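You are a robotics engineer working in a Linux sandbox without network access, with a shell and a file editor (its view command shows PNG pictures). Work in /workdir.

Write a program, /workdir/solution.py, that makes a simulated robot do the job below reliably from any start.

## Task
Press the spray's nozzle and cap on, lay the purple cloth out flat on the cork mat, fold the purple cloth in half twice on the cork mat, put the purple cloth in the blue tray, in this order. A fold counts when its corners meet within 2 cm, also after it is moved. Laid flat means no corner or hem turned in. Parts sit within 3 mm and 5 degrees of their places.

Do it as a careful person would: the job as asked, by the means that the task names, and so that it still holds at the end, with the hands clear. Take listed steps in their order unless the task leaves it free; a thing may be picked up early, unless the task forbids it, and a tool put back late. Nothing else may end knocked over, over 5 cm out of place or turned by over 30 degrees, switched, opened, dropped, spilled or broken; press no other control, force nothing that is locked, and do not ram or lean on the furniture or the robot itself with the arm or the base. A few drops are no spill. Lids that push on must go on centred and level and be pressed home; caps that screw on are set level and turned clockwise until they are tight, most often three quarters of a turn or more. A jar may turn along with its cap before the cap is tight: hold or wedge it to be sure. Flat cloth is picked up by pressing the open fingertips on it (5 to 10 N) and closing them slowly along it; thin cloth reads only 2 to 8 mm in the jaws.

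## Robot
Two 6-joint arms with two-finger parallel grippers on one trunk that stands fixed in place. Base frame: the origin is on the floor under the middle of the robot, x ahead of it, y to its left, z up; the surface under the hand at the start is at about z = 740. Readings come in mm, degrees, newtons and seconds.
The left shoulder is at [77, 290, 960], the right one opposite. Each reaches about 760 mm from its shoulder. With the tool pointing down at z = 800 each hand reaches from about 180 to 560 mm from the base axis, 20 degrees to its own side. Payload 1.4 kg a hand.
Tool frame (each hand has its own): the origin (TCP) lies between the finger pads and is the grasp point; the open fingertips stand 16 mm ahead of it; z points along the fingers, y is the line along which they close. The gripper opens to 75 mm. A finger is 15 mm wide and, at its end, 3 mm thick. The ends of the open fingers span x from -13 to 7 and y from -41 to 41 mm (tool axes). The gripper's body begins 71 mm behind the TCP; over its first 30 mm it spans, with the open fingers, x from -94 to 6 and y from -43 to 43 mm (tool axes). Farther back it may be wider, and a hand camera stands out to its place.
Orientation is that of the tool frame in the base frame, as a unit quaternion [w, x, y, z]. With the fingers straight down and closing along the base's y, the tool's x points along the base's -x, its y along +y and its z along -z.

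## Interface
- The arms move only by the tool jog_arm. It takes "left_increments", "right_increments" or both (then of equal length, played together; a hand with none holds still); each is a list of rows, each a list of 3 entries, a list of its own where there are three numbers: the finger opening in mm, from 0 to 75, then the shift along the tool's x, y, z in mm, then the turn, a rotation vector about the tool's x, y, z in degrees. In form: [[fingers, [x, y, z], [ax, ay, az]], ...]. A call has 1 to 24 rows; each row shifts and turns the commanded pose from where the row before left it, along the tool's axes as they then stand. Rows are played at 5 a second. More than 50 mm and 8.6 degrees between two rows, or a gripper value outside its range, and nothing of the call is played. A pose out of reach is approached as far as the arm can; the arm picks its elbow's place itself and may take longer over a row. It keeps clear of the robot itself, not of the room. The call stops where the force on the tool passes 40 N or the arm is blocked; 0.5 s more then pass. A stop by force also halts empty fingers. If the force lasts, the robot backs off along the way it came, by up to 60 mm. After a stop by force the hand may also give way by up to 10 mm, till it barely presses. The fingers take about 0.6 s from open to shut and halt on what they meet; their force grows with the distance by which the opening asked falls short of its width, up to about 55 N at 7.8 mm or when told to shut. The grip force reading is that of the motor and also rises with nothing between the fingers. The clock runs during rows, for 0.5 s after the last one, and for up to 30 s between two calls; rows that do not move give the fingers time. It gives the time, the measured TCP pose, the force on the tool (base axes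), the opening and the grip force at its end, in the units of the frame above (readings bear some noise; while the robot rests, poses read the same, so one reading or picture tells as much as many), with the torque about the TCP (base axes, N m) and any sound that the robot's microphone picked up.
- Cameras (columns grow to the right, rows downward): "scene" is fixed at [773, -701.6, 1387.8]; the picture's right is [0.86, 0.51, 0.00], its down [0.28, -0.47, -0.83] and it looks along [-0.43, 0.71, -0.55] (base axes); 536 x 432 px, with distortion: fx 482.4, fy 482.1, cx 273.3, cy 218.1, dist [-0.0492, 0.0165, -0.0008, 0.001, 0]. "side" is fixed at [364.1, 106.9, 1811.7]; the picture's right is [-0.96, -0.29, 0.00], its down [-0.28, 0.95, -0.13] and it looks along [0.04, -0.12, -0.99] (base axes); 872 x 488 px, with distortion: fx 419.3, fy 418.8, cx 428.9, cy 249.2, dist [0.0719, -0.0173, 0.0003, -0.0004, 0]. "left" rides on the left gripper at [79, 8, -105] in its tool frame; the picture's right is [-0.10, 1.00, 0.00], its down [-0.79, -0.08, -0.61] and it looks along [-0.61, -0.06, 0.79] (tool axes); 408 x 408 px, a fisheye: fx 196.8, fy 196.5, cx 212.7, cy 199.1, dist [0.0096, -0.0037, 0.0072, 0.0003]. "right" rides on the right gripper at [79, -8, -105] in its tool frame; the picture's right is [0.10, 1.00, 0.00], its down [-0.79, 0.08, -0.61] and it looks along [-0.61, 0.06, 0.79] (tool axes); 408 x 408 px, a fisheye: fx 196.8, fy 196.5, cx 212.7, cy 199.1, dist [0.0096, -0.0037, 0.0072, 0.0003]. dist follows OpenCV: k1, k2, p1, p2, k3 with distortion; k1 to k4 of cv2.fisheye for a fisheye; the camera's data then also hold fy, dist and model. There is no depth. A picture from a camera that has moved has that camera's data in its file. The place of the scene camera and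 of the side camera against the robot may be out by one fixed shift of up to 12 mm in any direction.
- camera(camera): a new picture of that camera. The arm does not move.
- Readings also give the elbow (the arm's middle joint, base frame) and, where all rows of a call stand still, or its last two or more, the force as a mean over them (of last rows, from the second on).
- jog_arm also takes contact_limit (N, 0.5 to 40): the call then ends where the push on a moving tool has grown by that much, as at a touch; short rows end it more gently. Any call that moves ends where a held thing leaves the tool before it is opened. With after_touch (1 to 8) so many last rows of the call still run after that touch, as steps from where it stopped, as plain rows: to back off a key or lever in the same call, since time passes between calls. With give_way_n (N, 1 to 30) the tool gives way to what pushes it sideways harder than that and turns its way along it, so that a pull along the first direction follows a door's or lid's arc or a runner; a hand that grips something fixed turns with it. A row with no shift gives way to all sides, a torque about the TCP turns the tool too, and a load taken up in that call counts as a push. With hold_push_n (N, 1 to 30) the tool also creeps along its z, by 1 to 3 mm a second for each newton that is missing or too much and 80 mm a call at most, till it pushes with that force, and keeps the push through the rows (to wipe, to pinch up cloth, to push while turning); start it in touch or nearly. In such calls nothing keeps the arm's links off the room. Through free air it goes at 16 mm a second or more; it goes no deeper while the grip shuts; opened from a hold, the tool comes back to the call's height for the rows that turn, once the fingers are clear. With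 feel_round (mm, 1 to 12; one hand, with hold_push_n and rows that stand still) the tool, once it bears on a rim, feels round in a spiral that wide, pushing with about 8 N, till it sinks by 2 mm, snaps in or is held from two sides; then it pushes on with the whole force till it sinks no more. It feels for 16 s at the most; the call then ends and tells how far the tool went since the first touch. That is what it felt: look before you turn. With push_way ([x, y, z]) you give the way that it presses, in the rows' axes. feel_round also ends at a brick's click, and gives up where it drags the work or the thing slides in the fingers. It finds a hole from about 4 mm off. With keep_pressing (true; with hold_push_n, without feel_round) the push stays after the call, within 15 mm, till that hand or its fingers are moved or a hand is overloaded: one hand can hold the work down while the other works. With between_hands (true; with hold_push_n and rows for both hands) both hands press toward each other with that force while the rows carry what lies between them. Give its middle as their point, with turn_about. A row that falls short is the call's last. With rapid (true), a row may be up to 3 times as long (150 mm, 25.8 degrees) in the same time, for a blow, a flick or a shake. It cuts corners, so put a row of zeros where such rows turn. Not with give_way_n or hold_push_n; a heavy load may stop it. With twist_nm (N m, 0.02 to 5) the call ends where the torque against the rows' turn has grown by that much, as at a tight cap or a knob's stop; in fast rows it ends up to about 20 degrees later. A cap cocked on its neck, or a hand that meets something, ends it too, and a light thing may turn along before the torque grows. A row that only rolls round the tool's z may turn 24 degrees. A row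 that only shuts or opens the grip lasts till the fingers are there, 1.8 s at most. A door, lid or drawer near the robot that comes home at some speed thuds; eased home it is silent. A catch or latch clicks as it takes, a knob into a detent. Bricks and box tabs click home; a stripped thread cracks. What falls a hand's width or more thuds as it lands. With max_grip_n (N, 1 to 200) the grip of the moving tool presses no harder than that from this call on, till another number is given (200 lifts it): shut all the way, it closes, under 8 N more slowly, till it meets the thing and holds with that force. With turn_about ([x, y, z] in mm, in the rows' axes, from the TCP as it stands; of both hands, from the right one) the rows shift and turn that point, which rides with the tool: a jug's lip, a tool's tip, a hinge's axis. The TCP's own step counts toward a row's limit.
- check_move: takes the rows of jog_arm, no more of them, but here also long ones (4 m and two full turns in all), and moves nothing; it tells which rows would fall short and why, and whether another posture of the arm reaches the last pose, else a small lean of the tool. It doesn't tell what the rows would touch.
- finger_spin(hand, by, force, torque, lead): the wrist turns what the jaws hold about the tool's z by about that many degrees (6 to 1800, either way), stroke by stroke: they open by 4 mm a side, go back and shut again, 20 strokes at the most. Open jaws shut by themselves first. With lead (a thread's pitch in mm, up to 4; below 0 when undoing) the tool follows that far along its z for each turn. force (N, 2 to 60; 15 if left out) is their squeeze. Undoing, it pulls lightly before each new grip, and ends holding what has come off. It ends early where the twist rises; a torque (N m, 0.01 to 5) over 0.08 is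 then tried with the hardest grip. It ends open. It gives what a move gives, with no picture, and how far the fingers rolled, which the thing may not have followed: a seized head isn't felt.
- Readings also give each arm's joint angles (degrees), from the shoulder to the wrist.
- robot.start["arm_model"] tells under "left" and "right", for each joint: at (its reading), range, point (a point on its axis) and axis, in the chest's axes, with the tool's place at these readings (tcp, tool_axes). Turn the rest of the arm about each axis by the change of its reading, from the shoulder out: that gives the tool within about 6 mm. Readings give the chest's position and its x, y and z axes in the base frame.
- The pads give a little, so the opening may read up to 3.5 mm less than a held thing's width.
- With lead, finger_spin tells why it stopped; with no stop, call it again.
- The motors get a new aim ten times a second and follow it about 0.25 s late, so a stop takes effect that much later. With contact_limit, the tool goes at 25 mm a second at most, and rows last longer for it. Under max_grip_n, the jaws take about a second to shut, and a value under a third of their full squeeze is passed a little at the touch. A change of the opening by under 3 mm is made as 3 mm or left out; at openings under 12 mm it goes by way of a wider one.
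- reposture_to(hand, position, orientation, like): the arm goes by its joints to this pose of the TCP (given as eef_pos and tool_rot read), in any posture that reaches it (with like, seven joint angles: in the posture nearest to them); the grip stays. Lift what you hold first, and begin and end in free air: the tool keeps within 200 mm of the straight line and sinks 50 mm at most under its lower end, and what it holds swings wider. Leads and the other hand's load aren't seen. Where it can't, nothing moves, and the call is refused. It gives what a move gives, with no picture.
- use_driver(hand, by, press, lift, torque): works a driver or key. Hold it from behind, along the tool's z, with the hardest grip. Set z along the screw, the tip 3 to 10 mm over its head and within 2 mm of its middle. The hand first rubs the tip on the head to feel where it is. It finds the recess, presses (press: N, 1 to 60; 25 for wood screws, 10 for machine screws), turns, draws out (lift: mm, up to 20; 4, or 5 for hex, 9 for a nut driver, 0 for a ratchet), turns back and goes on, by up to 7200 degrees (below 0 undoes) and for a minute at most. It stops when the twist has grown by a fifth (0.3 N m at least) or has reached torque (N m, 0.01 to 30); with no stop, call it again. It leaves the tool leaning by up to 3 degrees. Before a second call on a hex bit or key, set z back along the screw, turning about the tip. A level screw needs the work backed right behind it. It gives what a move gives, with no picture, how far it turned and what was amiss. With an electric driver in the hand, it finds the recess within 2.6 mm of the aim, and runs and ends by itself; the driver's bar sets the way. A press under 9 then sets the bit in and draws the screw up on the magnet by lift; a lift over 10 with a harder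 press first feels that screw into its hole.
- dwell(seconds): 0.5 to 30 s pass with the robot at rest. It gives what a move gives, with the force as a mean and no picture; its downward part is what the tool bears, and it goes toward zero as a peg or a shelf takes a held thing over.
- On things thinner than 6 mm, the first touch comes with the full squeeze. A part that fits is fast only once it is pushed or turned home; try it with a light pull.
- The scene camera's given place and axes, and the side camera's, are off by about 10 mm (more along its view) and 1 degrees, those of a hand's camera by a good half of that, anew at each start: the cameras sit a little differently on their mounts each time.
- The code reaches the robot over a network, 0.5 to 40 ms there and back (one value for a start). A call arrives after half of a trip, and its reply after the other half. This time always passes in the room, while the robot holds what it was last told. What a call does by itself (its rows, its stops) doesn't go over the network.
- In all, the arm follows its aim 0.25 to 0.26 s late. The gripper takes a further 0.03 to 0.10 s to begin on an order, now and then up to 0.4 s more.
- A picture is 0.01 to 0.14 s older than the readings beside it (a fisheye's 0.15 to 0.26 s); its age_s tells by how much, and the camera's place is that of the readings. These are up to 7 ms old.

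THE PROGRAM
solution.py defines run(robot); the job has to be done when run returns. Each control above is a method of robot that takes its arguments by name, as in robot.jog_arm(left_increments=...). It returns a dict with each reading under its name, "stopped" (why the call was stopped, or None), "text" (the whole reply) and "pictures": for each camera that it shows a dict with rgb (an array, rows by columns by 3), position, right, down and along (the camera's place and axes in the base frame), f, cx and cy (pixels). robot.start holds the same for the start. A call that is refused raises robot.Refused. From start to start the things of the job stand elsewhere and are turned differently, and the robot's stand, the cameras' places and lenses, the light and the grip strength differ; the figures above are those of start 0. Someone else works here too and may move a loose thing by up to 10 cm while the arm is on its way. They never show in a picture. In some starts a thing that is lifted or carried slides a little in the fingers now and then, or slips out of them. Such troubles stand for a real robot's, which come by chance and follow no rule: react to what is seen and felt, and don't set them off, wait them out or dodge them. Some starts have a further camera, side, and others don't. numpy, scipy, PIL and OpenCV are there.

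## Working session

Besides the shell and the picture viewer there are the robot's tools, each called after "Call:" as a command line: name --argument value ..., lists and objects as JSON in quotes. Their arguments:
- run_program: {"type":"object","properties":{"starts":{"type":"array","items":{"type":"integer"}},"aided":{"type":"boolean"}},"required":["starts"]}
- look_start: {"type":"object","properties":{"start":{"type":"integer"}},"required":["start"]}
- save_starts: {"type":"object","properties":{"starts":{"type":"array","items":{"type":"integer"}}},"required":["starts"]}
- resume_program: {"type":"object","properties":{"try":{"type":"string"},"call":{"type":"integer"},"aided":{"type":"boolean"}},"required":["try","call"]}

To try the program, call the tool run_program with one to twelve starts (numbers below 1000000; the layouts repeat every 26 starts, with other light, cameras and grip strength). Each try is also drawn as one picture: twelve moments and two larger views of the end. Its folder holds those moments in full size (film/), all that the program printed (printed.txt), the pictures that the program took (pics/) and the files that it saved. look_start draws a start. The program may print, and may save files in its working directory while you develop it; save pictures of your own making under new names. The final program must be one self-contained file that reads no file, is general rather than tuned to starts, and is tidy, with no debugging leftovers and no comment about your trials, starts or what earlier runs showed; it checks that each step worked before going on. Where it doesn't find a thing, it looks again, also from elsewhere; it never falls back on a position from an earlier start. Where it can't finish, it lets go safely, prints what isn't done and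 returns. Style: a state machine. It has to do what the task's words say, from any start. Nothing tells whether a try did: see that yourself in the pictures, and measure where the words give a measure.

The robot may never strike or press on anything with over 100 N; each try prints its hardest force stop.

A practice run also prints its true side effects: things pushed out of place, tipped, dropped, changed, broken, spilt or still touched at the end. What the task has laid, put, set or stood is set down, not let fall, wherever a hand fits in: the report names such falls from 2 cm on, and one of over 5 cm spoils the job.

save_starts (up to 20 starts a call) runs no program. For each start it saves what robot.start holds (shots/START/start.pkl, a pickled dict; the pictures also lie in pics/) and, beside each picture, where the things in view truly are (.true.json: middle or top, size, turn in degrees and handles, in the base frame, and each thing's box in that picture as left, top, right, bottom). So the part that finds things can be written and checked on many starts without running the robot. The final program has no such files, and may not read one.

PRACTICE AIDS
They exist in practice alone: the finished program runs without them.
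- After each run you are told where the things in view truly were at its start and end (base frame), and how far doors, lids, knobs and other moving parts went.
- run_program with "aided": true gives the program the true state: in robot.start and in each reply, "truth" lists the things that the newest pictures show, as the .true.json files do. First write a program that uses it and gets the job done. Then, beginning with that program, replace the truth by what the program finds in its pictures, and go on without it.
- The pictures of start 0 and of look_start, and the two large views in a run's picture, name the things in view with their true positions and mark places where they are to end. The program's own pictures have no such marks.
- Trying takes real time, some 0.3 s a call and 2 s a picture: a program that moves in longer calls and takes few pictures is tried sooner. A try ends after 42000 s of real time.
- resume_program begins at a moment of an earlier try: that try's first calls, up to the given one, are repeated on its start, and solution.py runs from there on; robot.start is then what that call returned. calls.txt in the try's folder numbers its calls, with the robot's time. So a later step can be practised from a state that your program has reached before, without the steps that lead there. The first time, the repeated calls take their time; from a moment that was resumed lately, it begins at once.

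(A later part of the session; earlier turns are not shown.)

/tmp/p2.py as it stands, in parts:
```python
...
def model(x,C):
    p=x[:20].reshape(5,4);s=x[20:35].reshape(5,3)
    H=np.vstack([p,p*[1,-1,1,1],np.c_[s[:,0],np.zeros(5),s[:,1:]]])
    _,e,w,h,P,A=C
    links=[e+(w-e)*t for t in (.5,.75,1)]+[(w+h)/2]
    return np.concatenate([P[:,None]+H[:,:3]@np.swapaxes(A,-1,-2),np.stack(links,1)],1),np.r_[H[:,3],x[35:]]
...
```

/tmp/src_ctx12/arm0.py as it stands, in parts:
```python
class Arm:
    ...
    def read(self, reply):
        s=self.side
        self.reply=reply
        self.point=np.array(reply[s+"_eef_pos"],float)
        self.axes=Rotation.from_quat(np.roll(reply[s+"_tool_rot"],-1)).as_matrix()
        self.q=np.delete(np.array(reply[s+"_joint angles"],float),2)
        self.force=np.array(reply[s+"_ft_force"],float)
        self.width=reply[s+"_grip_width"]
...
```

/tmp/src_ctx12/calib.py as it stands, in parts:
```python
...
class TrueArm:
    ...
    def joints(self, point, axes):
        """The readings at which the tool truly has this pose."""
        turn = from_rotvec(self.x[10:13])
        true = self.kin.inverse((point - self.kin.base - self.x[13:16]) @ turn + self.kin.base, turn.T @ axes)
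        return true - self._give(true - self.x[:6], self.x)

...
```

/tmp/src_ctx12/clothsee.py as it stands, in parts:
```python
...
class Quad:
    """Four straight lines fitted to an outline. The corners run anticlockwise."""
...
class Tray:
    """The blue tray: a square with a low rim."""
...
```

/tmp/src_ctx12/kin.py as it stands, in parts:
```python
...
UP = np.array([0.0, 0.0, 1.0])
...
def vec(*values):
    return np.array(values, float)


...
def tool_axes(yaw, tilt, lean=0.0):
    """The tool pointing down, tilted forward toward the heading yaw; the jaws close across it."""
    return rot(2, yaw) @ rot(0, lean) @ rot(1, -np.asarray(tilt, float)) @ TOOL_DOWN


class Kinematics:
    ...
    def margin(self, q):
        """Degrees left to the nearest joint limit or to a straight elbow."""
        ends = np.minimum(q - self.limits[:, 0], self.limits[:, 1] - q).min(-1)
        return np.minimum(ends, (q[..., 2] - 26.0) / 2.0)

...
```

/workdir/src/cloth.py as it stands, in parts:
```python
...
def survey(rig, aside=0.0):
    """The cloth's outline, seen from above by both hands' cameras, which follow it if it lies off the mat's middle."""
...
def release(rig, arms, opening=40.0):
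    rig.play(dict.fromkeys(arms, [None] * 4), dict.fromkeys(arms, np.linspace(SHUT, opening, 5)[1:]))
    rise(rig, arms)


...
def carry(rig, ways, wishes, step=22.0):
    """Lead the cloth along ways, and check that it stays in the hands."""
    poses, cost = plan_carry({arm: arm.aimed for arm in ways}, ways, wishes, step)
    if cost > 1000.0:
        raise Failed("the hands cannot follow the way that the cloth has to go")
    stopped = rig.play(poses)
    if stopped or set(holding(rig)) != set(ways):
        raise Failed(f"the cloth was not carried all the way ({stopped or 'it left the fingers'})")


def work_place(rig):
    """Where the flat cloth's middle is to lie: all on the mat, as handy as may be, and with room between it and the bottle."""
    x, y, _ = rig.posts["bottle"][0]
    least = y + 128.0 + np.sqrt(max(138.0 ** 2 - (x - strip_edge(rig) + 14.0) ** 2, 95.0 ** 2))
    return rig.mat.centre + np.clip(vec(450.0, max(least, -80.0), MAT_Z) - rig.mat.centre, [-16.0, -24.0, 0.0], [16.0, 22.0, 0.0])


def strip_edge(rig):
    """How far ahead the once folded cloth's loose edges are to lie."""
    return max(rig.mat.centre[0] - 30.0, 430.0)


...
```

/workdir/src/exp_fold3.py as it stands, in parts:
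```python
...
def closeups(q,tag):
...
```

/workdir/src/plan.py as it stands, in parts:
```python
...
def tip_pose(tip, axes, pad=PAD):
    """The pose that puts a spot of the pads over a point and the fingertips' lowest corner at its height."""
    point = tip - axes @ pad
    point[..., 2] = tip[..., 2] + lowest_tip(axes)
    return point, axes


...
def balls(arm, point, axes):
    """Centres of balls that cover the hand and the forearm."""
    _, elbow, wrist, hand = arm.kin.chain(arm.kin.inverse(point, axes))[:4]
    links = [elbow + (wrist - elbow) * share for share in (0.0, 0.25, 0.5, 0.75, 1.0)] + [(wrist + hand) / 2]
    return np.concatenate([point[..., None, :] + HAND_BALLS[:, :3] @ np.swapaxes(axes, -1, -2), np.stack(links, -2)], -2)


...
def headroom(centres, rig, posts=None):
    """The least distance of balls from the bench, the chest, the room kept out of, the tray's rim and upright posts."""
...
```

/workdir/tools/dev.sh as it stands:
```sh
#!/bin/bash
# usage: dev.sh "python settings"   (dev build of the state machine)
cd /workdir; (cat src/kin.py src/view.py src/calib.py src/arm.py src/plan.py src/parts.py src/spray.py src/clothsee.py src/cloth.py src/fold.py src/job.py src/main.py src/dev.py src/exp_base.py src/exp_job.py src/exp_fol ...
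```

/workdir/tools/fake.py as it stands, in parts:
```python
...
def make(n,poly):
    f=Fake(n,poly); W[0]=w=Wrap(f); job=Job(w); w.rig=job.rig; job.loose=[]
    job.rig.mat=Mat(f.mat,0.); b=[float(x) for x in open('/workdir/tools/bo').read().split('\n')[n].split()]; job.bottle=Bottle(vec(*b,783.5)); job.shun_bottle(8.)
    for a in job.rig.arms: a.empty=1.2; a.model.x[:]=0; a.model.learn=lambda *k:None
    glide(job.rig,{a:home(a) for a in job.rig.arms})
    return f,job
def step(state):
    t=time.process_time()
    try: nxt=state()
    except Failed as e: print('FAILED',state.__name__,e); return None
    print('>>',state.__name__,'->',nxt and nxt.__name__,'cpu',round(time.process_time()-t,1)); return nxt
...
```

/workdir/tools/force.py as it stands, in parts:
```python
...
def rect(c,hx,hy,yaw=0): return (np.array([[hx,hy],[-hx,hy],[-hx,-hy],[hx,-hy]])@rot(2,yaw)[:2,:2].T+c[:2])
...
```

```bash
cd /workdir; cat > /tmp/b.py <<'E'
exec(open('/workdir/tools/fake.py').read())
print=builtins.print
f,job=make(2,[[0,0]]*4); rig=job.rig; c=work_place(rig); print(c,rig.posts)
for dx in (0,8):
  for arm in rig.arms:
    s=arm.kin.sign; spot=c+vec(-148+6+dx,s*134,0)
    for yaw in(-90,90):
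        for t in (-30,-15,0,15,30,45):
            P=tip_pose(spot,tool_axes(yaw,t)); 
            m=arm.margin(*P)
            if m>-10: 
                B=balls(arm,*P); print(dx,arm.side,yaw,t,round(m,1),round(headroom(B,rig),1),round(headroom(B,rig,{}),1),round(arm.margin(P[0]+UP*60,P[1]),1), np.round(arm.model.joints(*P)))
E
tools/py /tmp/b.py 2>&1 | head -50
```

```text
[404. -44. 743.] {'bottle': (array([ 296. , -282. ,  783.5]), 30.2, np.float64(840.0)), 'cap': (array([ 296. , -282. ,  783.5]), 21.0, np.float64(876.0))}
0 left -90 -30 25.1 7.0 7.0 16.1 [ 59.  55.  89.  63. 105. -27.]
0 left -90 -15 39.7 7.0 7.0 31.9 [ 56.  42. 105.  45.  98. -33.]
0 left -90 0 47.2 7.0 7.0 45.3 [ 52.  31. 120.  28.  90. -38.]
0 left -90 15 41.5 7.0 7.0 45.9 [ 46.  22. 133.  13.  80. -43.]
0 left -90 30 30.4 7.0 7.0 34.8 [ 38.  18. 145.  -2.  67. -48.]
0 left -90 45 21.9 7.0 7.0 25.3 [ 29.  19. 153. -18.  52. -51.]
0 left 90 -30 3.7 7.0 7.0 3.7 [ 21.  25. 153.  -9.  62. 114.]
0 left 90 -15 -3.2 7.0 7.0 -3.2 [ 30.  20. 147.   6.  77. 121.]
0 right -90 -30 22.9 -30.1 7.0 25.2 [ -3.  25. 152.   5.  60.  87.]
0 right -90 -15 19.1 -22.4 7.0 19.1 [  9.  16. 152.   9.  75.  99.]
0 right -90 0 7.4 -17.0 7.0 7.4 [ 21.  15. 148.  17.  90. 111.]
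0 right -90 15 -4.6 7.0 7.0 -4.6 [ 32.  18. 140.  30. 103. 123.]
0 right 90 -30 39.9 7.0 7.0 29.1 [ 51.  43. 113.  48. 108. -35.]
0 right 90 -15 49.3 7.0 7.0 40.9 [ 47.  31. 126.  34. 100. -42.]
0 right 90 0 38.1 -0.2 7.0 42.2 [ 40.  22. 137.  21.  90. -50.]
0 right 90 15 29.1 -18.1 7.0 34.1 [ 31.  14. 146.  12.  77. -59.]
0 right 90 30 23.0 -10.8 7.0 28.1 [ 19.  12. 152.   5.  62. -68.]
0 right 90 45 20.9 -20.7 7.0 24.9 [  7.  17. 154.   2.  45. -80.]
8 left -90 -30 24.6 15.0 15.0 15.7 [ 58.  55.  87.  63. 105. -28.]
8 left -90 -15 39.0 15.0 15.0 31.5 [ 55.  43. 104.  46.  99. -34.]
8 left -90 0 46.5 15.0 15.0 44.7 [ 51.  32. 119.  29.  90. -39.]
8 left -90 15 43.0 15.0 15.0 47.3 [ 45.  23. 132.  14.  79. -44.]
8 left -90 30 32.1 15.0 15.0 36.4 [ 37.  19. 143.  -1.  66. -49.]
8 left -90 45 23.8 14.2 14.2 27.1 [ 28.  20. 151. -17.  52. -53.]
8 left 90 -30 4.5 15.0 15.0 4.5 [ 21.  25. 151.  -8.  62. 113.]
8 left 90 -15 -2.3 15.0 15.0 -2.3 [ 29.  21. 145.   7.  77. 120.]
8 left 90 0 -10.0 15.0 15.0 -10.0 [ 38.  22. 136.  22.  90. 128.]
8 right -90 -30 24.8 -36.9 15.0 27.0 [ -2.  25. 150.   6.  60.  87.]
8 right -90 -15 19.5 -26.3 15.0 19.5 [  8.  17. 150.  10.  75.  99.]
8 right -90 0 8.1 -15.8 15.0 8.1 [ 20.  16. 147.  18.  90. 110.]
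8 right -90 15 -3.6 13.7 15.0 -3.6 [ 31.  19. 139.  30. 103. 122.]
8 right 90 -30 39.5 15.0 15.0 28.8 [ 50.  44. 112.  49. 109. -36.]
8 right 90 -15 49.1 15.0 15.0 40.6 [ 45.  32. 124.  35. 100. -44.]
8 right 90 0 39.6 -6.2 15.0 43.7 [ 39.  23. 135.  22.  90. -51.]
8 right 90 15 30.8 -22.0 15.0 35.7 [ 30.  15. 144.  13.  77. -60.]
8 right 90 30 24.9 -17.1 15.0 29.8 [ 19.  13. 150.   6.  62. -69.]
8 right 90 45 22.9 -24.6 14.2 26.7 [  7.  18. 152.   3.  45. -80.]
```

```bash
cd /workdir; python3 - <<'E'
s=open('src/cloth.py').read()
s=s.replace('''    least = y + 128.0 + np.sqrt(max(138.0 ** 2 - (x - strip_edge(rig) + 14.0) ** 2, 95.0 ** 2))
    return''','''    beside = min(abs(x - strip_edge(rig) + 14.0), abs(x - rig.mat.centre[0] + 110.0))
    least = y + 128.0 + np.sqrt(max(145.0 ** 2 - beside ** 2, 95.0 ** 2))
    return''')
s=s.replace('''    if cost > 1000.0:
        return release(rig, rig.arms) or []
''','''    if cost > 1000.0:
        release(rig, rig.arms)
        return []
''')
open('src/cloth.py','w').write(s)
E
tools/dev.sh "$(cat /tmp/fl)"; timeout 500 tools/py tools/force.py 2,0,1,4,5,8,10,12,14,16,17,20,22,24 fold_first flat 2>&1 | grep -E "=====|FAIL|Error|Trace|FAKE|>>" | head -60
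```

```text
===== 2 [388. -20. 743.]
>> fold_first -> check_first cpu 2.7
===== 0 [438. -20. 743.]
>> fold_first -> check_first cpu 2.2
===== 1 [538. -70. 743.]
   FAKE out of reach left [529.4  93.9 800.1] -2.6
>> fold_first -> check_first cpu 2.4
===== 4 [538. -70. 743.]
   FAKE out of reach left [529.5  94.  799.9] -2.6
>> fold_first -> check_first cpu 2.6
===== 5 [488. -20. 743.]
   FAKE out of reach right [ 491.8 -130.   821.7] -2.5
>> fold_first -> check_first cpu 2.3
===== 8 [438. -70. 743.]
>> fold_first -> check_first cpu 2.7
===== 10 [538. -20. 743.]
   FAKE out of reach right [ 541.2 -138.2  809.8] -2.6
>> fold_first -> check_first cpu 2.7
===== 12 [488. -20. 743.]
>> fold_first -> check_first cpu 2.6
===== 14 [538. -70. 743.]
   FAKE out of reach left [520.3  62.8 770.1] -2.6
>> fold_first -> check_first cpu 2.6
===== 16 [488. -20. 743.]
   FAKE out of reach right [ 492.3 -127.7  817.6] -2.5
>> fold_first -> check_first cpu 2.7
===== 17 [538. -70. 743.]
   FAKE out of reach left [520.4  62.8 769.7] -2.6
>> fold_first -> check_first cpu 2.6
===== 20 [438.  30. 743.]
>> fold_first -> check_first cpu 2.6
===== 22 [538. -70. 743.]
   FAKE out of reach left [519.9  61.8 770. ] -2.6
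>> fold_first -> check_first cpu 2.4
===== 24 [488. -20. 743.]
>> fold_first -> check_first cpu 2.6
```

```bash
cd /workdir; cat > /tmp/c.py <<'E'
exec(open('/workdir/tools/force.py').read().split("for n in map")[0])
for n in (0,1,2,10,13,20):
    f,job=make(n,[[0,0]]*4); rig=job.rig; m=rig.mat.centre; print('=====',n,m); rig.tray=Tray(m+[195,330,0],0.)
    wp=work_place(rig); e=strip_edge(rig)
    f.poly=rect(vec(e-74-m[0],wp[1]-m[1],0),74,146,1); job.seen=survey(rig); closeups(Quad(job.seen),'fold1'); step(job.open_strip)
    f.poly=rect(vec(e-74-m[0],wp[1]-m[1]-73,0),73,73,0); job.seen=survey(rig); closeups(Quad(job.seen),'fold2'); step(job.open_square)
    f.poly=rect(vec(e-74-m[0],wp[1]-m[1]-73,0),73,73,0); job.seen=survey(rig); step(job.stow_cloth)
    f.poly=rect(vec(185,320,0),73,73,0); step(job.check_tray); closeups(Quad(job.seen),'tray'); step(job.open_square)
E
timeout 550 tools/py /tmp/c.py 2>&1 | grep -E "=====|FAIL|Error|Trace|FAKE|>>|closeup|File" | head -90
```

```text
===== 0 [438. -20. 743.]
   closeup fold1 45 58 162
   closeup fold1 -45 74 165
>> open_strip -> look_at_cloth cpu 3.3
   closeup fold2 -45 64 163
   closeup fold2 -105 46 165
   closeup fold2 -80 78 166
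>> open_square -> look_at_cloth cpu 0.7
>> stow_cloth -> check_tray cpu 2.6
>> check_tray -> finish cpu 0.4
   no closeup -45.0 45.0
   closeup tray -135 45 209
   no closeup -70.0 75.0
>> open_square -> look_at_cloth cpu 0.6
===== 1 [538. -70. 743.]
   closeup fold1 45 58 162
   closeup fold1 -45 59 162
   FAKE out of reach right [ 642.  -228.3  808.9] -2.6
>> open_strip -> look_at_cloth cpu 3.3
   closeup fold2 -45 48 160
   closeup fold2 -104 46 225
   closeup fold2 -80 79 167
>> open_square -> look_at_cloth cpu 0.7
>> stow_cloth -> check_tray cpu 2.4
>> check_tray -> finish cpu 0.5
   no closeup -45.0 45.0
   no closeup -100.0 45.0
   no closeup -70.0 75.0
>> open_square -> look_at_cloth cpu 0.6
===== 2 [388. -20. 743.]
   closeup fold1 45 59 162
   closeup fold1 -45 59 162
>> open_strip -> look_at_cloth cpu 3.3
   closeup fold2 -45 48 160
   closeup fold2 -105 46 165
   closeup fold2 -81 79 167
>> open_square -> look_at_cloth cpu 0.7
>> stow_cloth -> check_tray cpu 2.5
>> check_tray -> finish cpu 0.5
   no closeup -45.0 45.0
   closeup tray -107 62 166
   closeup tray 128 85 170
>> open_square -> look_at_cloth cpu 0.6
===== 10 [538. -20. 743.]
   closeup fold1 45 58 162
   closeup fold1 -45 59 162
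   FAKE out of reach right [ 640.4 -187.1  831.9] -2.6
>> open_strip -> look_at_cloth cpu 3.5
   closeup fold2 -45 48 160
   closeup fold2 -108 62 166
   closeup fold2 -80 79 167
>> open_square -> look_at_cloth cpu 0.7
>> stow_cloth -> check_tray cpu 2.5
>> check_tray -> finish cpu 0.5
   no closeup -45.0 45.0
   no closeup -100.0 45.0
   no closeup -70.0 75.0
>> open_square -> look_at_cloth cpu 0.6
===== 13 [488. -70. 743.]
   closeup fold1 45 58 162
   closeup fold1 -45 59 162
   FAKE out of reach right [ 594.9 -255.8  832.1] -2.6
>> open_strip -> look_at_cloth cpu 3.4
   closeup fold2 -45 48 160
   closeup fold2 -105 46 165
   closeup fold2 -81 79 167
>> open_square -> look_at_cloth cpu 0.7
>> stow_cloth -> check_tray cpu 2.5
>> check_tray -> finish cpu 0.5
   no closeup -45.0 45.0
   no closeup -100.0 45.0
   no closeup -70.0 75.0
   FAKE out of reach left [701.5 219.6 873.6] -2.6
>> open_square -> look_at_cloth cpu 0.6
===== 20 [438.  30. 743.]
   closeup fold1 45 59 161
   closeup fold1 -44 74 165
   FAKE out of reach left [576.2 198.8 808.5] -2.6
>> open_strip -> look_at_cloth cpu 3.2
   closeup fold2 -45 64 163
   closeup fold2 -105 46 165
   closeup fold2 -80 79 167
>> open_square -> look_at_cloth cpu 0.7
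>> stow_cloth -> check_tray cpu 2.4
>> check_tray -> finish cpu 0.5
   no closeup -45.0 45.0
   closeup tray -135 45 209
   no closeup -70.0 75.0
>> open_square -> look_at_cloth cpu 0.6
```

```bash
cd /workdir; tools/dev.sh "$(cat /tmp/fl)"; tail -2 solution.py; timeout 200 tools/py tools/smoke.py 0 2>&1 | tail -5 | cut -c1-200
```

```text
STOP=();CHECK=()
NOSPRAY=1;LOOP=1;CLOSE=1;TMAX=1000;CHECK=('fold_first','take_end','stow_cloth');PAR.update(short=190,quarter=220);DRAW=dict(spread=dict(fine=[(20.,36.),(16.,30.),(20.,44.)]),fold1=dict(pre=[0.,20.],depth1=[19.,21.],sink1=[2.,6.]),fold2=dict(depth2=[20.,23.],lean2=[40.,20.]),stow=dict(in3=[26.,40.,40.],how3=['rake','stroke']))
Traceback (most recent call last):
  File "/workdir/tools/smoke.py", line 12, in <module>
    wrapstate('fold_first',rect(vec(max(m[0]-140,355)+62,m[1],0)-m,73,148,-2)); wrapstate('fold_second',rect(vec(min(m[0],470)-20,m[1]+150,0)-62*Job.LANE-m,73,73,20))
                                                                                                                                                 ^^^^^^^^
AttributeError: type object 'Job' has no attribute 'LANE'
```

Call:
run_program --starts '[0,1,2,3,6,9,10,13,16,18,20,23]' --aided true

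```text
start 0: the program ran to its end; ended at 1027 s after 608 calls; force stops 0; side effects: none; picture: runs/094_start0/film.png
truly, at the start (base frame, mm): screen spray bottle middle [486.0, -245.0, 797.0], turned -74.0 degrees; black spray nozzle middle [389.0, -268.0, 748.0], turned 77.0 degrees; teal spray cap middle [341.0, -250.0, 753.0], turned 71.0 degrees; purple cloth middle [371.0, 322.0, 759.0], its own corners [[451.0, 321.0, 743.0], [423.0, 248.0, 741.0], [302.0, 335.0, 741.0], [381.0, 419.0, 741.0]], 24% lying open; cork mat top [438.0, -20.0, 743.0], turned -90.0 degrees; blue tray top [633.0, 310.0, 744.0], turned -90.0 degrees; new display middle [391.0, -406.0, 755.0], turned -90.0 degrees; cracked display middle [458.0, -557.0, 775.0], turned -90.0 degrees; blue keypad cover middle [458.0, -583.0, 777.0], turned -90.0 degrees; small parts board middle [463.0, -406.0, 746.0], turned -90.0 degrees; red scrap tray middle [463.0, -751.0, 752.0], turned -90.0 degrees
truly, at the end (base frame, mm): screen spray bottle middle [486.0, -245.0, 797.0], turned -74.0 degrees; black spray nozzle middle [389.0, -268.0, 748.0], turned 77.0 degrees; teal spray cap middle [341.0, -250.0, 753.0], turned 71.0 degrees; purple cloth middle [380.0, 3.0, 747.0], its own corners [[446.0, 144.0, 746.0], [454.0, -135.0, 750.0], [456.0, -137.0, 751.0], [444.0, 142.0, 760.0]], 48% lying open; cork mat top [438.0, -20.0, 743.0], turned -90.0 degrees; blue tray top [634.0, 315.0, 744.0], turned -91.0 degrees; blue tray middle [634.0, 315.0, 755.0], turned -91.0 degrees; small parts board middle [463.0, -406.0, 746.0], turned -90.0 degrees; new display middle [391.0, -406.0, 755.0], turned -90.0 degrees; cracked display middle [458.0, -557.0, 775.0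], turned -90.0 degrees

start 1: the program ran to its end; ended at 1025 s after 565 calls; force stops 0; side effects: none; picture: runs/094_start1/film.png
truly, at the start (base frame, mm): screen spray bottle middle [488.0, -296.0, 797.0], turned 156.0 degrees; black spray nozzle middle [517.0, -355.0, 748.0], turned 59.0 degrees; teal spray cap middle [403.0, -334.0, 753.0], turned -171.0 degrees; purple cloth middle [458.0, 277.0, 761.0], its own corners [[535.0, 284.0, 752.0], [497.0, 222.0, 741.0], [389.0, 252.0, 741.0], [397.0, 376.0, 741.0]], 30% lying open; cork mat top [538.0, -70.0, 743.0], turned -90.0 degrees; blue tray top [733.0, 260.0, 744.0], turned -90.0 degrees; new display middle [491.0, -456.0, 755.0], turned -90.0 degrees; cracked display middle [558.0, -607.0, 775.0], turned -90.0 degrees; small parts board middle [563.0, -456.0, 746.0], turned -90.0 degrees; blue keypad cover middle [558.0, -633.0, 777.0], turned -90.0 degrees
truly, at the end (base frame, mm): screen spray bottle middle [488.0, -296.0, 797.0], turned 156.0 degrees; black spray nozzle middle [517.0, -355.0, 748.0], turned 59.0 degrees; teal spray cap middle [403.0, -334.0, 753.0], turned -171.0 degrees; purple cloth middle [537.0, -54.0, 747.0], its own corners [[677.0, -202.0, 756.0], [444.0, -154.0, 753.0], [386.0, 91.0, 747.0], [645.0, 61.0, 744.0]], 82% lying open; cork mat top [538.0, -70.0, 743.0], turned -90.0 degrees; blue tray top [733.0, 260.0, 744.0], turned -90.0 degrees; blue tray middle [733.0, 260.0, 755.0], turned -90.0 degrees; small parts board middle [563.0, -456.0, 746.0], turned -90.0 degrees; new display middle [491.0, -456.0, 755.0], turned -90.0 degrees; cracked display middle [558.0, -607.0, 775.0], turned -90.0 degrees

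start 2: the program ran to its end; ended at 1002 s after 542 calls; force stops 0; side effects: none; picture: runs/094_start2/film.png
truly, at the start (base frame, mm): screen spray bottle middle [296.0, -282.0, 797.0], turned -51.0 degrees; black spray nozzle middle [410.0, -270.0, 748.0], turned 41.0 degrees; teal spray cap middle [606.0, -227.0, 753.0], turned -101.0 degrees; purple cloth middle [356.0, 263.0, 757.0], its own corners [[438.0, 274.0, 742.0], [401.0, 203.0, 741.0], [280.0, 263.0, 741.0], [301.0, 387.0, 741.0]], 32% lying open; cork mat top [388.0, -20.0, 743.0], turned -90.0 degrees; blue tray top [583.0, 310.0, 744.0], turned -90.0 degrees; new display middle [341.0, -406.0, 755.0], turned -90.0 degrees; cracked display middle [408.0, -557.0, 775.0], turned -90.0 degrees; blue keypad cover middle [408.0, -583.0, 777.0], turned -90.0 degrees; small parts board middle [413.0, -406.0, 746.0], turned -90.0 degrees; blue tray middle [583.0, 310.0, 755.0], turned -90.0 degrees; red scrap tray middle [413.0, -751.0, 752.0], turned -90.0 degrees; keypad cellphone leaflet middle [647.0, -583.0, 873.0], turned -90.0 degrees
truly, at the end (base frame, mm): screen spray bottle middle [296.0, -282.0, 797.0], turned -51.0 degrees; black spray nozzle middle [395.0, -270.0, 747.0], turned 105.0 degrees; teal spray cap middle [606.0, -227.0, 753.0], turned -101.0 degrees; purple cloth middle [476.0, -71.0, 751.0], its own corners [[320.0, -192.0, 753.0], [553.0, -117.0, 744.0], [525.0, 111.0, 744.0], [546.0, -125.0, 763.0]], 40% lying open; cork mat top [388.0, -20.0, 743.0], turned -90.0 degrees; blue tray top [583.0, 310.0, 744.0], turned -90.0 degrees; new display middle [341.0, -406.0, 755.0], turned -90.0 degrees; small parts board middle [413.0, -406.0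, 746.0], turned -90.0 degrees; blue tray middle [583.0, 310.0, 755.0], turned -90.0 degrees

start 3: the program ran to its end; ended at 1030 s after 574 calls; force stops 0; side effects: none; picture: runs/094_start3/film.png
truly, at the start (base frame, mm): screen spray bottle middle [352.0, -407.0, 797.0], turned -98.0 degrees; black spray nozzle middle [435.0, -234.0, 748.0], turned -66.0 degrees; teal spray cap middle [425.0, -281.0, 753.0], turned -25.0 degrees; purple cloth middle [435.0, 336.0, 760.0], its own corners [[512.0, 374.0, 743.0], [502.0, 288.0, 742.0], [373.0, 289.0, 741.0], [401.0, 379.0, 793.0]], 24% lying open; cork mat top [488.0, -20.0, 743.0], turned -90.0 degrees; blue tray top [683.0, 310.0, 744.0], turned -90.0 degrees; new display middle [441.0, -406.0, 755.0], turned -90.0 degrees; cracked display middle [508.0, -557.0, 775.0], turned -90.0 degrees; blue keypad cover middle [508.0, -583.0, 777.0], turned -90.0 degrees; small parts board middle [513.0, -406.0, 746.0], turned -90.0 degrees
truly, at the end (base frame, mm): screen spray bottle middle [352.0, -407.0, 797.0], turned -98.0 degrees; black spray nozzle middle [439.0, -244.0, 748.0], turned -78.0 degrees; teal spray cap middle [425.0, -281.0, 753.0], turned -25.0 degrees; purple cloth middle [481.0, -67.0, 746.0], its own corners [[605.0, 80.0, 744.0], [335.0, 63.0, 744.0], [347.0, -221.0, 749.0], [621.0, -191.0, 764.0]], 92% lying open; cork mat top [488.0, -20.0, 743.0], turned -90.0 degrees; blue tray top [683.0, 310.0, 744.0], turned -90.0 degrees; blue tray middle [683.0, 310.0, 755.0], turned -90.0 degrees; small parts board middle [513.0, -406.0, 746.0], turned -90.0 degrees; new display middle [441.0, -406.0, 755.0], turned -90.0 degrees; cracked display middle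 [508.0, -557.0, 775.0], turned -90.0 degrees; blue keypad cover middle [508.0, -583.0, 777.0], turned -90.0 degrees; keypad cellphone leaflet middle [747.0, -583.0, 873.0], turned -90.0 degrees

start 6: the program ran to its end; ended at 1017 s after 641 calls; force stops 0; side effects: none; picture: runs/094_start6/film.png
truly, at the start (base frame, mm): screen spray bottle middle [599.0, -309.0, 797.0], turned 13.0 degrees; black spray nozzle middle [357.0, -319.0, 748.0], turned -60.0 degrees; teal spray cap middle [430.0, -328.0, 753.0], turned -111.0 degrees; purple cloth middle [398.0, 292.0, 759.0], its own corners [[478.0, 321.0, 741.0], [451.0, 239.0, 742.0], [314.0, 256.0, 741.0], [339.0, 386.0, 741.0]], 28% lying open; cork mat top [438.0, -70.0, 743.0], turned -90.0 degrees; blue tray top [633.0, 260.0, 744.0], turned -90.0 degrees; new display middle [391.0, -456.0, 755.0], turned -90.0 degrees; cracked display middle [458.0, -607.0, 775.0], turned -90.0 degrees; small parts board middle [463.0, -456.0, 746.0], turned -90.0 degrees; blue keypad cover middle [458.0, -633.0, 777.0], turned -90.0 degrees
truly, at the end (base frame, mm): screen spray bottle middle [599.0, -309.0, 797.0], turned 13.0 degrees; black spray nozzle middle [357.0, -319.0, 748.0], turned -60.0 degrees; teal spray cap middle [385.0, -310.0, 753.0], turned -21.0 degrees; purple cloth middle [362.0, -78.0, 747.0], its own corners [[445.0, -214.0, 749.0], [439.0, -203.0, 766.0], [414.0, 66.0, 753.0], [413.0, 71.0, 749.0]], 50% lying open; cork mat top [438.0, -70.0, 743.0], turned -90.0 degrees; blue tray top [633.0, 260.0, 744.0], turned -90.0 degrees; small parts board middle [463.0, -456.0, 746.0], turned -90.0 degrees; new display middle [391.0, -456.0, 755.0], turned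 -90.0 degrees; blue tray middle [633.0, 260.0, 755.0], turned -90.0 degrees; cracked display middle [458.0, -607.0, 775.0], turned -90.0 degrees; blue keypad cover middle [458.0, -633.0, 777.0], turned -90.0 degrees

start 9: the program ran to its end; ended at 1031 s after 614 calls; force stops 0; side effects: none; picture: runs/094_start9/film.png
truly, at the start (base frame, mm): screen spray bottle middle [411.0, -402.0, 797.0], turned 3.0 degrees; black spray nozzle middle [370.0, -285.0, 748.0], turned 41.0 degrees; teal spray cap middle [592.0, -337.0, 753.0], turned -72.0 degrees; purple cloth middle [469.0, 280.0, 760.0], its own corners [[550.0, 273.0, 742.0], [493.0, 208.0, 741.0], [391.0, 303.0, 741.0], [492.0, 371.0, 741.0]], 26% lying open; cork mat top [538.0, -70.0, 743.0], turned -90.0 degrees; blue tray top [733.0, 260.0, 744.0], turned -90.0 degrees; new display middle [491.0, -456.0, 755.0], turned -90.0 degrees; cracked display middle [558.0, -607.0, 775.0], turned -90.0 degrees; blue keypad cover middle [558.0, -633.0, 777.0], turned -90.0 degrees; small parts board middle [563.0, -456.0, 746.0], turned -90.0 degrees
truly, at the end (base frame, mm): screen spray bottle middle [411.0, -402.0, 797.0], turned 3.0 degrees; black spray nozzle middle [370.0, -285.0, 748.0], turned 41.0 degrees; teal spray cap middle [592.0, -337.0, 753.0], turned -72.0 degrees; purple cloth middle [518.0, -84.0, 747.0], its own corners [[383.0, -202.0, 744.0], [388.0, 60.0, 744.0], [666.0, 57.0, 744.0], [621.0, -214.0, 744.0]], 89% lying open; cork mat top [538.0, -70.0, 743.0], turned -90.0 degrees; blue tray top [733.0, 260.0, 744.0], turned -90.0 degrees; new display middle [491.0, -456.0, 755.0], turned -90.0 degrees; small parts board middle [563.0, -456.0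, 746.0], turned -90.0 degrees; blue tray middle [733.0, 260.0, 755.0], turned -90.0 degrees; cracked display middle [558.0, -607.0, 775.0], turned -90.0 degrees

start 10: the program ran to its end; ended at 1030 s after 626 calls; force stops 0; side effects: none; picture: runs/094_start10/film.png
truly, at the start (base frame, mm): screen spray bottle middle [462.0, -277.0, 797.0], turned -55.0 degrees; black spray nozzle middle [406.0, -268.0, 748.0], turned -148.0 degrees; teal spray cap middle [629.0, -252.0, 753.0], turned 48.0 degrees; purple cloth middle [473.0, 343.0, 759.0], its own corners [[556.0, 360.0, 741.0], [523.0, 282.0, 742.0], [387.0, 318.0, 741.0], [416.0, 461.0, 741.0]], 31% lying open; cork mat top [538.0, -20.0, 743.0], turned -90.0 degrees; blue tray top [733.0, 310.0, 744.0], turned -90.0 degrees; new display middle [491.0, -406.0, 755.0], turned -90.0 degrees; cracked display middle [558.0, -557.0, 775.0], turned -90.0 degrees; blue keypad cover middle [558.0, -583.0, 777.0], turned -90.0 degrees; small parts board middle [563.0, -406.0, 746.0], turned -90.0 degrees
truly, at the end (base frame, mm): screen spray bottle middle [462.0, -277.0, 797.0], turned -55.0 degrees; black spray nozzle middle [406.0, -268.0, 748.0], turned -148.0 degrees; teal spray cap middle [629.0, -252.0, 753.0], turned 48.0 degrees; purple cloth middle [481.0, 26.0, 749.0], its own corners [[412.0, -149.0, 749.0], [468.0, 78.0, 747.0], [528.0, 159.0, 746.0], [631.0, -68.0, 754.0]], 65% lying open; cork mat top [538.0, -20.0, 743.0], turned -90.0 degrees; blue tray top [733.0, 310.0, 744.0], turned -90.0 degrees; new display middle [491.0, -406.0, 755.0], turned -90.0 degrees; small parts board middle [563.0, -406.0, 746.0], turned -90.0 degrees; blue tray middle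 [733.0, 310.0, 755.0], turned -90.0 degrees; cracked display middle [558.0, -557.0, 775.0], turned -90.0 degrees

start 13: the program ran to its end; ended at 1004 s after 589 calls; force stops 0; side effects: none; picture: runs/094_start13/film.png
truly, at the start (base frame, mm): screen spray bottle middle [483.0, -340.0, 797.0], turned -126.0 degrees; black spray nozzle middle [547.0, -359.0, 748.0], turned -7.0 degrees; teal spray cap middle [553.0, -301.0, 753.0], turned 38.0 degrees; purple cloth middle [456.0, 293.0, 760.0], its own corners [[522.0, 349.0, 742.0], [541.0, 237.0, 744.0], [377.0, 265.0, 741.0], [452.0, 407.0, 747.0]], 26% lying open; cork mat top [488.0, -70.0, 743.0], turned -90.0 degrees; blue tray top [683.0, 260.0, 744.0], turned -90.0 degrees; new display middle [441.0, -456.0, 755.0], turned -90.0 degrees; cracked display middle [508.0, -607.0, 775.0], turned -90.0 degrees; small parts board middle [513.0, -456.0, 746.0], turned -90.0 degrees; blue keypad cover middle [508.0, -633.0, 777.0], turned -90.0 degrees
truly, at the end (base frame, mm): screen spray bottle middle [483.0, -340.0, 797.0], turned -126.0 degrees; black spray nozzle middle [547.0, -359.0, 748.0], turned -7.0 degrees; teal spray cap middle [553.0, -301.0, 753.0], turned 38.0 degrees; purple cloth middle [410.0, -114.0, 751.0], its own corners [[452.0, -134.0, 746.0], [407.0, -227.0, 744.0], [562.0, -58.0, 749.0], [351.0, 51.0, 762.0]], 54% lying open; cork mat top [488.0, -70.0, 743.0], turned -90.0 degrees; blue tray top [683.0, 260.0, 744.0], turned -90.0 degrees; new display middle [441.0, -456.0, 755.0], turned -90.0 degrees; small parts board middle [513.0, -456.0, 746.0], turned -90.0 degrees; blue tray middle [683.0, 260.0, 755.0], turned -90.0 degrees;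 cracked display middle [508.0, -607.0, 775.0], turned -90.0 degrees; blue keypad cover middle [508.0, -633.0, 777.0], turned -90.0 degrees

start 16: the program ran to its end; ended at 1039 s after 635 calls; force stops 0; side effects: none; picture: runs/094_start16/film.png
truly, at the start (base frame, mm): screen spray bottle middle [425.0, -261.0, 797.0], turned 76.0 degrees; black spray nozzle middle [394.0, -315.0, 748.0], turned -15.0 degrees; teal spray cap middle [343.0, -309.0, 753.0], turned 44.0 degrees; purple cloth middle [433.0, 327.0, 758.0], its own corners [[515.0, 337.0, 750.0], [482.0, 262.0, 742.0], [354.0, 322.0, 741.0], [361.0, 436.0, 741.0]], 29% lying open; cork mat top [488.0, -20.0, 743.0], turned -90.0 degrees; blue tray top [683.0, 310.0, 744.0], turned -90.0 degrees; new display middle [441.0, -406.0, 755.0], turned -90.0 degrees
truly, at the end (base frame, mm): screen spray bottle middle [425.0, -261.0, 797.0], turned 76.0 degrees; black spray nozzle middle [394.0, -315.0, 748.0], turned -15.0 degrees; teal spray cap middle [343.0, -309.0, 753.0], turned 44.0 degrees; purple cloth middle [459.0, -3.0, 747.0], its own corners [[618.0, 129.0, 744.0], [328.0, 140.0, 752.0], [330.0, -141.0, 749.0], [549.0, -118.0, 744.0]], 85% lying open; cork mat top [488.0, -20.0, 743.0], turned -90.0 degrees; blue tray top [684.0, 313.0, 744.0], turned -91.0 degrees; new display middle [441.0, -406.0, 755.0], turned -90.0 degrees; small parts board middle [513.0, -406.0, 746.0], turned -90.0 degrees; blue tray middle [684.0, 313.0, 755.0], turned -91.0 degrees

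start 18: the program ran to its end; ended at 1033 s after 589 calls; force stops 0; side effects: none; picture: runs/094_start18/film.png
truly, at the start (base frame, mm): screen spray bottle middle [549.0, -191.0, 797.0], turned 0.0 degrees; black spray nozzle middle [313.0, -230.0, 748.0], turned 25.0 degrees; teal spray cap middle [471.0, -260.0, 753.0], turned 61.0 degrees; purple cloth middle [378.0, 318.0, 758.0], its own corners [[451.0, 365.0, 742.0], [455.0, 282.0, 743.0], [313.0, 261.0, 741.0], [305.0, 397.0, 741.0]], 29% lying open; cork mat top [438.0, 30.0, 743.0], turned -90.0 degrees; blue tray top [633.0, 360.0, 744.0], turned -90.0 degrees; new display middle [391.0, -356.0, 755.0], turned -90.0 degrees; cracked display middle [458.0, -507.0, 775.0], turned -90.0 degrees; blue keypad cover middle [458.0, -533.0, 777.0], turned -90.0 degrees; small parts board middle [463.0, -356.0, 746.0], turned -90.0 degrees; red scrap tray middle [463.0, -701.0, 752.0], turned -90.0 degrees
truly, at the end (base frame, mm): screen spray bottle middle [549.0, -190.0, 797.0], turned 1.0 degrees; black spray nozzle middle [313.0, -230.0, 748.0], turned 25.0 degrees; teal spray cap middle [471.0, -260.0, 753.0], turned 61.0 degrees; purple cloth middle [449.0, 38.0, 745.0], its own corners [[311.0, -103.0, 755.0], [313.0, 184.0, 744.0], [593.0, 179.0, 744.0], [589.0, -110.0, 748.0]], 95% lying open; cork mat top [438.0, 30.0, 743.0], turned -90.0 degrees; blue tray top [633.0, 360.0, 744.0], turned -90.0 degrees; blue tray middle [633.0, 360.0, 755.0], turned -90.0 degrees; small parts board middle [463.0, -356.0, 746.0], turned -90.0 degrees; new display middle [391.0, -356.0, 755.0], turned -90.0 degrees; cracked display middle [458.0, -507.0, 775.0], turned -90.0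 degrees; keypad cellphone leaflet middle [697.0, -533.0, 873.0], turned -90.0 degrees; blue keypad cover middle [458.0, -533.0, 777.0], turned -90.0 degrees

start 20: the program ran to its end; ended at 1033 s after 618 calls; force stops 0; side effects: none; picture: runs/094_start20/film.png
truly, at the start (base frame, mm): screen spray bottle middle [487.0, -238.0, 797.0], turned 52.0 degrees; black spray nozzle middle [279.0, -306.0, 748.0], turned 18.0 degrees; teal spray cap middle [318.0, -258.0, 753.0], turned 170.0 degrees; purple cloth middle [396.0, 328.0, 759.0], its own corners [[471.0, 355.0, 751.0], [472.0, 278.0, 745.0], [331.0, 305.0, 741.0], [322.0, 425.0, 741.0]], 29% lying open; cork mat top [438.0, 30.0, 743.0], turned -90.0 degrees; blue tray top [633.0, 360.0, 744.0], turned -90.0 degrees; new display middle [391.0, -356.0, 755.0], turned -90.0 degrees; cracked display middle [458.0, -507.0, 775.0], turned -90.0 degrees; blue keypad cover middle [458.0, -533.0, 777.0], turned -90.0 degrees; small parts board middle [463.0, -356.0, 746.0], turned -90.0 degrees; red scrap tray middle [463.0, -701.0, 752.0], turned -90.0 degrees
truly, at the end (base frame, mm): screen spray bottle middle [487.0, -238.0, 797.0], turned 52.0 degrees; black spray nozzle middle [279.0, -306.0, 748.0], turned 18.0 degrees; teal spray cap middle [318.0, -258.0, 753.0], turned 170.0 degrees; purple cloth middle [363.0, 19.0, 747.0], its own corners [[421.0, 164.0, 744.0], [420.0, -126.0, 744.0], [391.0, -126.0, 763.0], [420.0, 149.0, 767.0]], 47% lying open; cork mat top [438.0, 30.0, 743.0], turned -90.0 degrees; blue tray top [633.0, 360.0, 744.0], turned -90.0 degrees; small parts board middle [463.0, -356.0, 746.0], turned -90.0 degrees; new display middle [391.0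, -356.0, 755.0], turned -90.0 degrees; blue tray middle [633.0, 360.0, 755.0], turned -90.0 degrees; cracked display middle [458.0, -507.0, 775.0], turned -90.0 degrees; blue keypad cover middle [458.0, -533.0, 777.0], turned -90.0 degrees

start 23: the program ran to its end; ended at 1018 s after 544 calls; force stops 0; side effects: none; picture: runs/094_start23/film.png
truly, at the start (base frame, mm): screen spray bottle middle [651.0, -265.0, 797.0], turned -25.0 degrees; black spray nozzle middle [417.0, -266.0, 748.0], turned 78.0 degrees; teal spray cap middle [362.0, -373.0, 753.0], turned -177.0 degrees; purple cloth middle [456.0, 295.0, 758.0], its own corners [[540.0, 304.0, 741.0], [505.0, 225.0, 747.0], [371.0, 290.0, 741.0], [474.0, 379.0, 744.0]], 26% lying open; cork mat top [488.0, -20.0, 743.0], turned -90.0 degrees; blue tray top [683.0, 310.0, 744.0], turned -90.0 degrees; new display middle [441.0, -406.0, 755.0], turned -90.0 degrees; steel display retainer middle [508.0, -557.0, 775.0], turned -90.0 degrees; cracked display middle [508.0, -557.0, 775.0], turned -90.0 degrees; blue keypad cover middle [508.0, -583.0, 777.0], turned -90.0 degrees; small parts board middle [513.0, -406.0, 746.0], turned -90.0 degrees
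truly, at the end (base frame, mm): screen spray bottle middle [651.0, -265.0, 797.0], turned -25.0 degrees; black spray nozzle middle [417.0, -266.0, 748.0], turned 78.0 degrees; teal spray cap middle [362.0, -373.0, 753.0], turned -177.0 degrees; purple cloth middle [468.0, -64.0, 745.0], its own corners [[592.0, 65.0, 744.0], [610.0, -179.0, 744.0], [339.0, -223.0, 752.0], [309.0, 65.0, 744.0]], 93% lying open; cork mat top [488.0, -20.0, 743.0], turned -90.0 degrees; blue tray top [683.0, 310.0, 744.0], turned -90.0 degrees; blue tray middle [683.0, 310.0, 755.0], turned -90.0 degrees; small parts board middle [513.0, -406.0, 746.0], turned -90.0 degrees; new display middle [441.0, -406.0, 755.0], turned -90.0 degrees; steel display retainer middle [508.0, -557.0, 775.0], turned -90.0 degrees; cracked display middle [508.0, -557.0, 775.0], turned -90.0 degrees; blue keypad cover middle [508.0, -583.0, 777.0], turned -90.0 degrees; keypad cellphone leaflet middle [747.0, -583.0, 873.0], turned -90.0 degrees
```

```bash
cd /workdir; python3 tools/story.py 094 | cut -c1-420; for s in runs/094_start*; do echo $s; grep -E "MISS|FAILED|DRAW (fold|stow)|lean |under" $s/dev.txt | cut -c1-150 | head -40; done | head -190
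```

```text
runs/094_start0
[177] DRAW fold1 {'pre': 0.0, 'depth1': 19.0, 'sink1': 2.0}
[208]    MISS1 [[0,3],[1,2]] ['[27,11,-11]', '[-14,1,-4]']
[257] FAILED the cloth was not carried all the way (stopped in row 3 (right hand): the held thing left the tool; the commanded pose is now the measure
[357] DRAW fold1 {'pre': 0.0, 'depth1': 19.0, 'sink1': 6.0}
[410]    MISS1 [[3,2],[0,1]] ['[-4,6,-12]', '[153,-21,-1]']
[560] FAILED the fingers did not get the cloth
[568] DRAW fold1 {'pre': 20.0, 'depth1': 21.0, 'sink1': 2.0}
runs/094_start1
[472] FAILED the cloth was not carried all the way (it left the fingers)
runs/094_start10
[223] FAILED the fingers did not get the cloth
[382] DRAW fold1 {'pre': 20.0, 'depth1': 21.0, 'sink1': 2.0}
[438]    MISS1 [[0,3],[1,2]] ['[-18,6,0]', '[-11,1,-8]']
[447] DRAW fold2 {'depth2': 23.0, 'lean2': 40.0}
[461]    under 0.55 0.26
[480]    under 0.54 0.27
[499]    under 0.0 0.91
[500]    lean -5.0
[522]    MISS2 fold2 max 44 first ['[-21,6,16]', '[-28,-7,0]'] second ['[9,15,-13]', '[16,28,3]']
runs/094_start13
[273] DRAW fold1 {'pre': 0.0, 'depth1': 19.0, 'sink1': 2.0}
[315]    MISS1 [[3,2],[0,1]] ['[2,-2,-9]', '[-2,-3,-2]']
[324] DRAW fold2 {'depth2': 23.0, 'lean2': 20.0}
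[338]    under 0.94 0.0
[357]    under 0.0 0.66
[358]    lean 15.0
[380]    MISS2 fold2 max 48 first ['[-5,42,15]', '[-14,-25,1]'] second ['[-13,-19,-15]', '[-4,48,-1]']
runs/094_start16
[192] FAILED the cloth was not carried all the way (stopped in row 3 (left hand): the held thing left the tool; the commanded pose is now the measured
[263] DRAW fold1 {'pre': 0.0, 'depth1': 21.0, 'sink1': 2.0}
[294]    MISS1 [[3,0],[2,1]] ['[-2,2,-6]', '[-8,-5,-6]']
[303] DRAW fold2 {'depth2': 20.0, 'lean2': 20.0}
[317]    under 0.56 0.0
[336]    under 0.0 0.26
[337]    lean 5.0
[359]    MISS2 fold2 max 31 first ['[-4,28,3]', '[-18,-17,1]'] second ['[-7,-23,-21]', '[7,22,-19]']
[378] DRAW stow {'in3': 40.0, 'how3': 'rake'}
[404]    MISS2 tray max 35 first ['[4,35,6]', '[-16,-20,1]'] second ['[-14,-25,-20]', '[6,30,-15]']
[468] FAILED the fingers did not get the cloth
[488] FAILED the cloth was not carried all the way (stopped in row 13 (right hand): the held thing left the tool; the commanded pose is now the measur
runs/094_start18
[221] FAILED the fingers did not get the cloth
[360] DRAW fold1 {'pre': 0.0, 'depth1': 21.0, 'sink1': 6.0}
[402]    MISS1 [[3,2],[0,1]] ['[-19,2,-17]', '[-24,-10,5]']
[486] FAILED the cloth was not carried all the way (stopped in row 4 (left hand): the held thing left the tool; the commanded pose is now the measured
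runs/094_start2
[192] FAILED the cloth was not carried all the way (stopped in row 4 (left hand): the held thing left the tool; the commanded pose is now the measured
[274] FAILED the fingers did not get the cloth
[382] FAILED the cloth was not carried all the way (stopped in row 4 (left hand): the held thing left the tool; the commanded pose is now the measured
[504] FAILED the cloth was not carried all the way (stopped in row 13 (left hand): the held thing left the tool; the commanded pose is now the measure
runs/094_start20
[224] FAILED the fingers did not get the cloth
[246] FAILED the cloth was not carried all the way (it left the fingers)
[379] DRAW fold1 {'pre': 0.0, 'depth1': 21.0, 'sink1': 6.0}
[424]    MISS1 [[2,3],[1,0]] ['[-31,13,17]', '[2,-4,0]']
[476] FAILED the fingers did not get the cloth
[494] FAILED the cloth was not carried all the way (stopped in row 4 (right hand): the held thing left the tool; the commanded pose is now the measure
[567] DRAW fold1 {'pre': 20.0, 'depth1': 19.0, 'sink1': 2.0}
runs/094_start23
[219] FAILED the fingers did not get the cloth
[272] FAILED the cloth was not carried all the way (it left the fingers)
runs/094_start3
[374] FAILED the fingers did not get the cloth
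[426] FAILED the fingers did not get the cloth
runs/094_start6
[139] DRAW fold1 {'pre': 0.0, 'depth1': 21.0, 'sink1': 2.0}
[184]    MISS1 [[0,1],[3,2]] ['[-11,13,-3]', '[-9,2,0]']
[193] DRAW fold2 {'depth2': 23.0, 'lean2': 20.0}
[207]    under 0.71 0.04
[226]    under 0.8 0.0
[245]    under 0.0 0.55
[246]    lean 20.0
[268]    MISS2 fold2 max 66 first ['[-11,21,3]', '[-50,-26,0]'] second ['[2,4,-16]', '[41,51,-13]']
[281] FAILED the left hand did not get over the cloth
[391] FAILED the cloth was not carried all the way (stopped in row 4 (left hand): the held thing left the tool; the commanded pose is now the measured
[510] FAILED the fingers did not get the cloth
[615] DRAW fold1 {'pre': 0.0, 'depth1': 19.0, 'sink1': 2.0}
runs/094_start9
[264] DRAW fold1 {'pre': 20.0, 'depth1': 21.0, 'sink1': 6.0}
[295]    MISS1 [[3,0],[2,1]] ['[5,3,-8]', '[7,-1,-6]']
[304] DRAW fold2 {'depth2': 20.0, 'lean2': 40.0}
[318]    under 0.69 0.0
[337]    under 0.0 0.45
[338]    lean 40.0
[360]    MISS2 fold2 max 26 first ['[-5,15,13]', '[-5,-20,-1]'] second ['[-3,-9,-20]', '[-3,26,-6]']
[377] DRAW stow {'in3': 40.0, 'how3': 'rake'}
[403]    MISS2 tray max 37 first ['[-1,24,15]', '[-2,-20,1]'] second ['[7,-7,-12]', '[8,37,2]']
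[557] FAILED the left hand did not get over the clothTraceback (most recent call last):
  File "/workdir/tools/story.py", line 13, in <module>
    if p[1]=='laid': cur['way']=float(p[2])
                                ~~~~~^^^^^^
ValueError: could not convert string to float: 'l'
```

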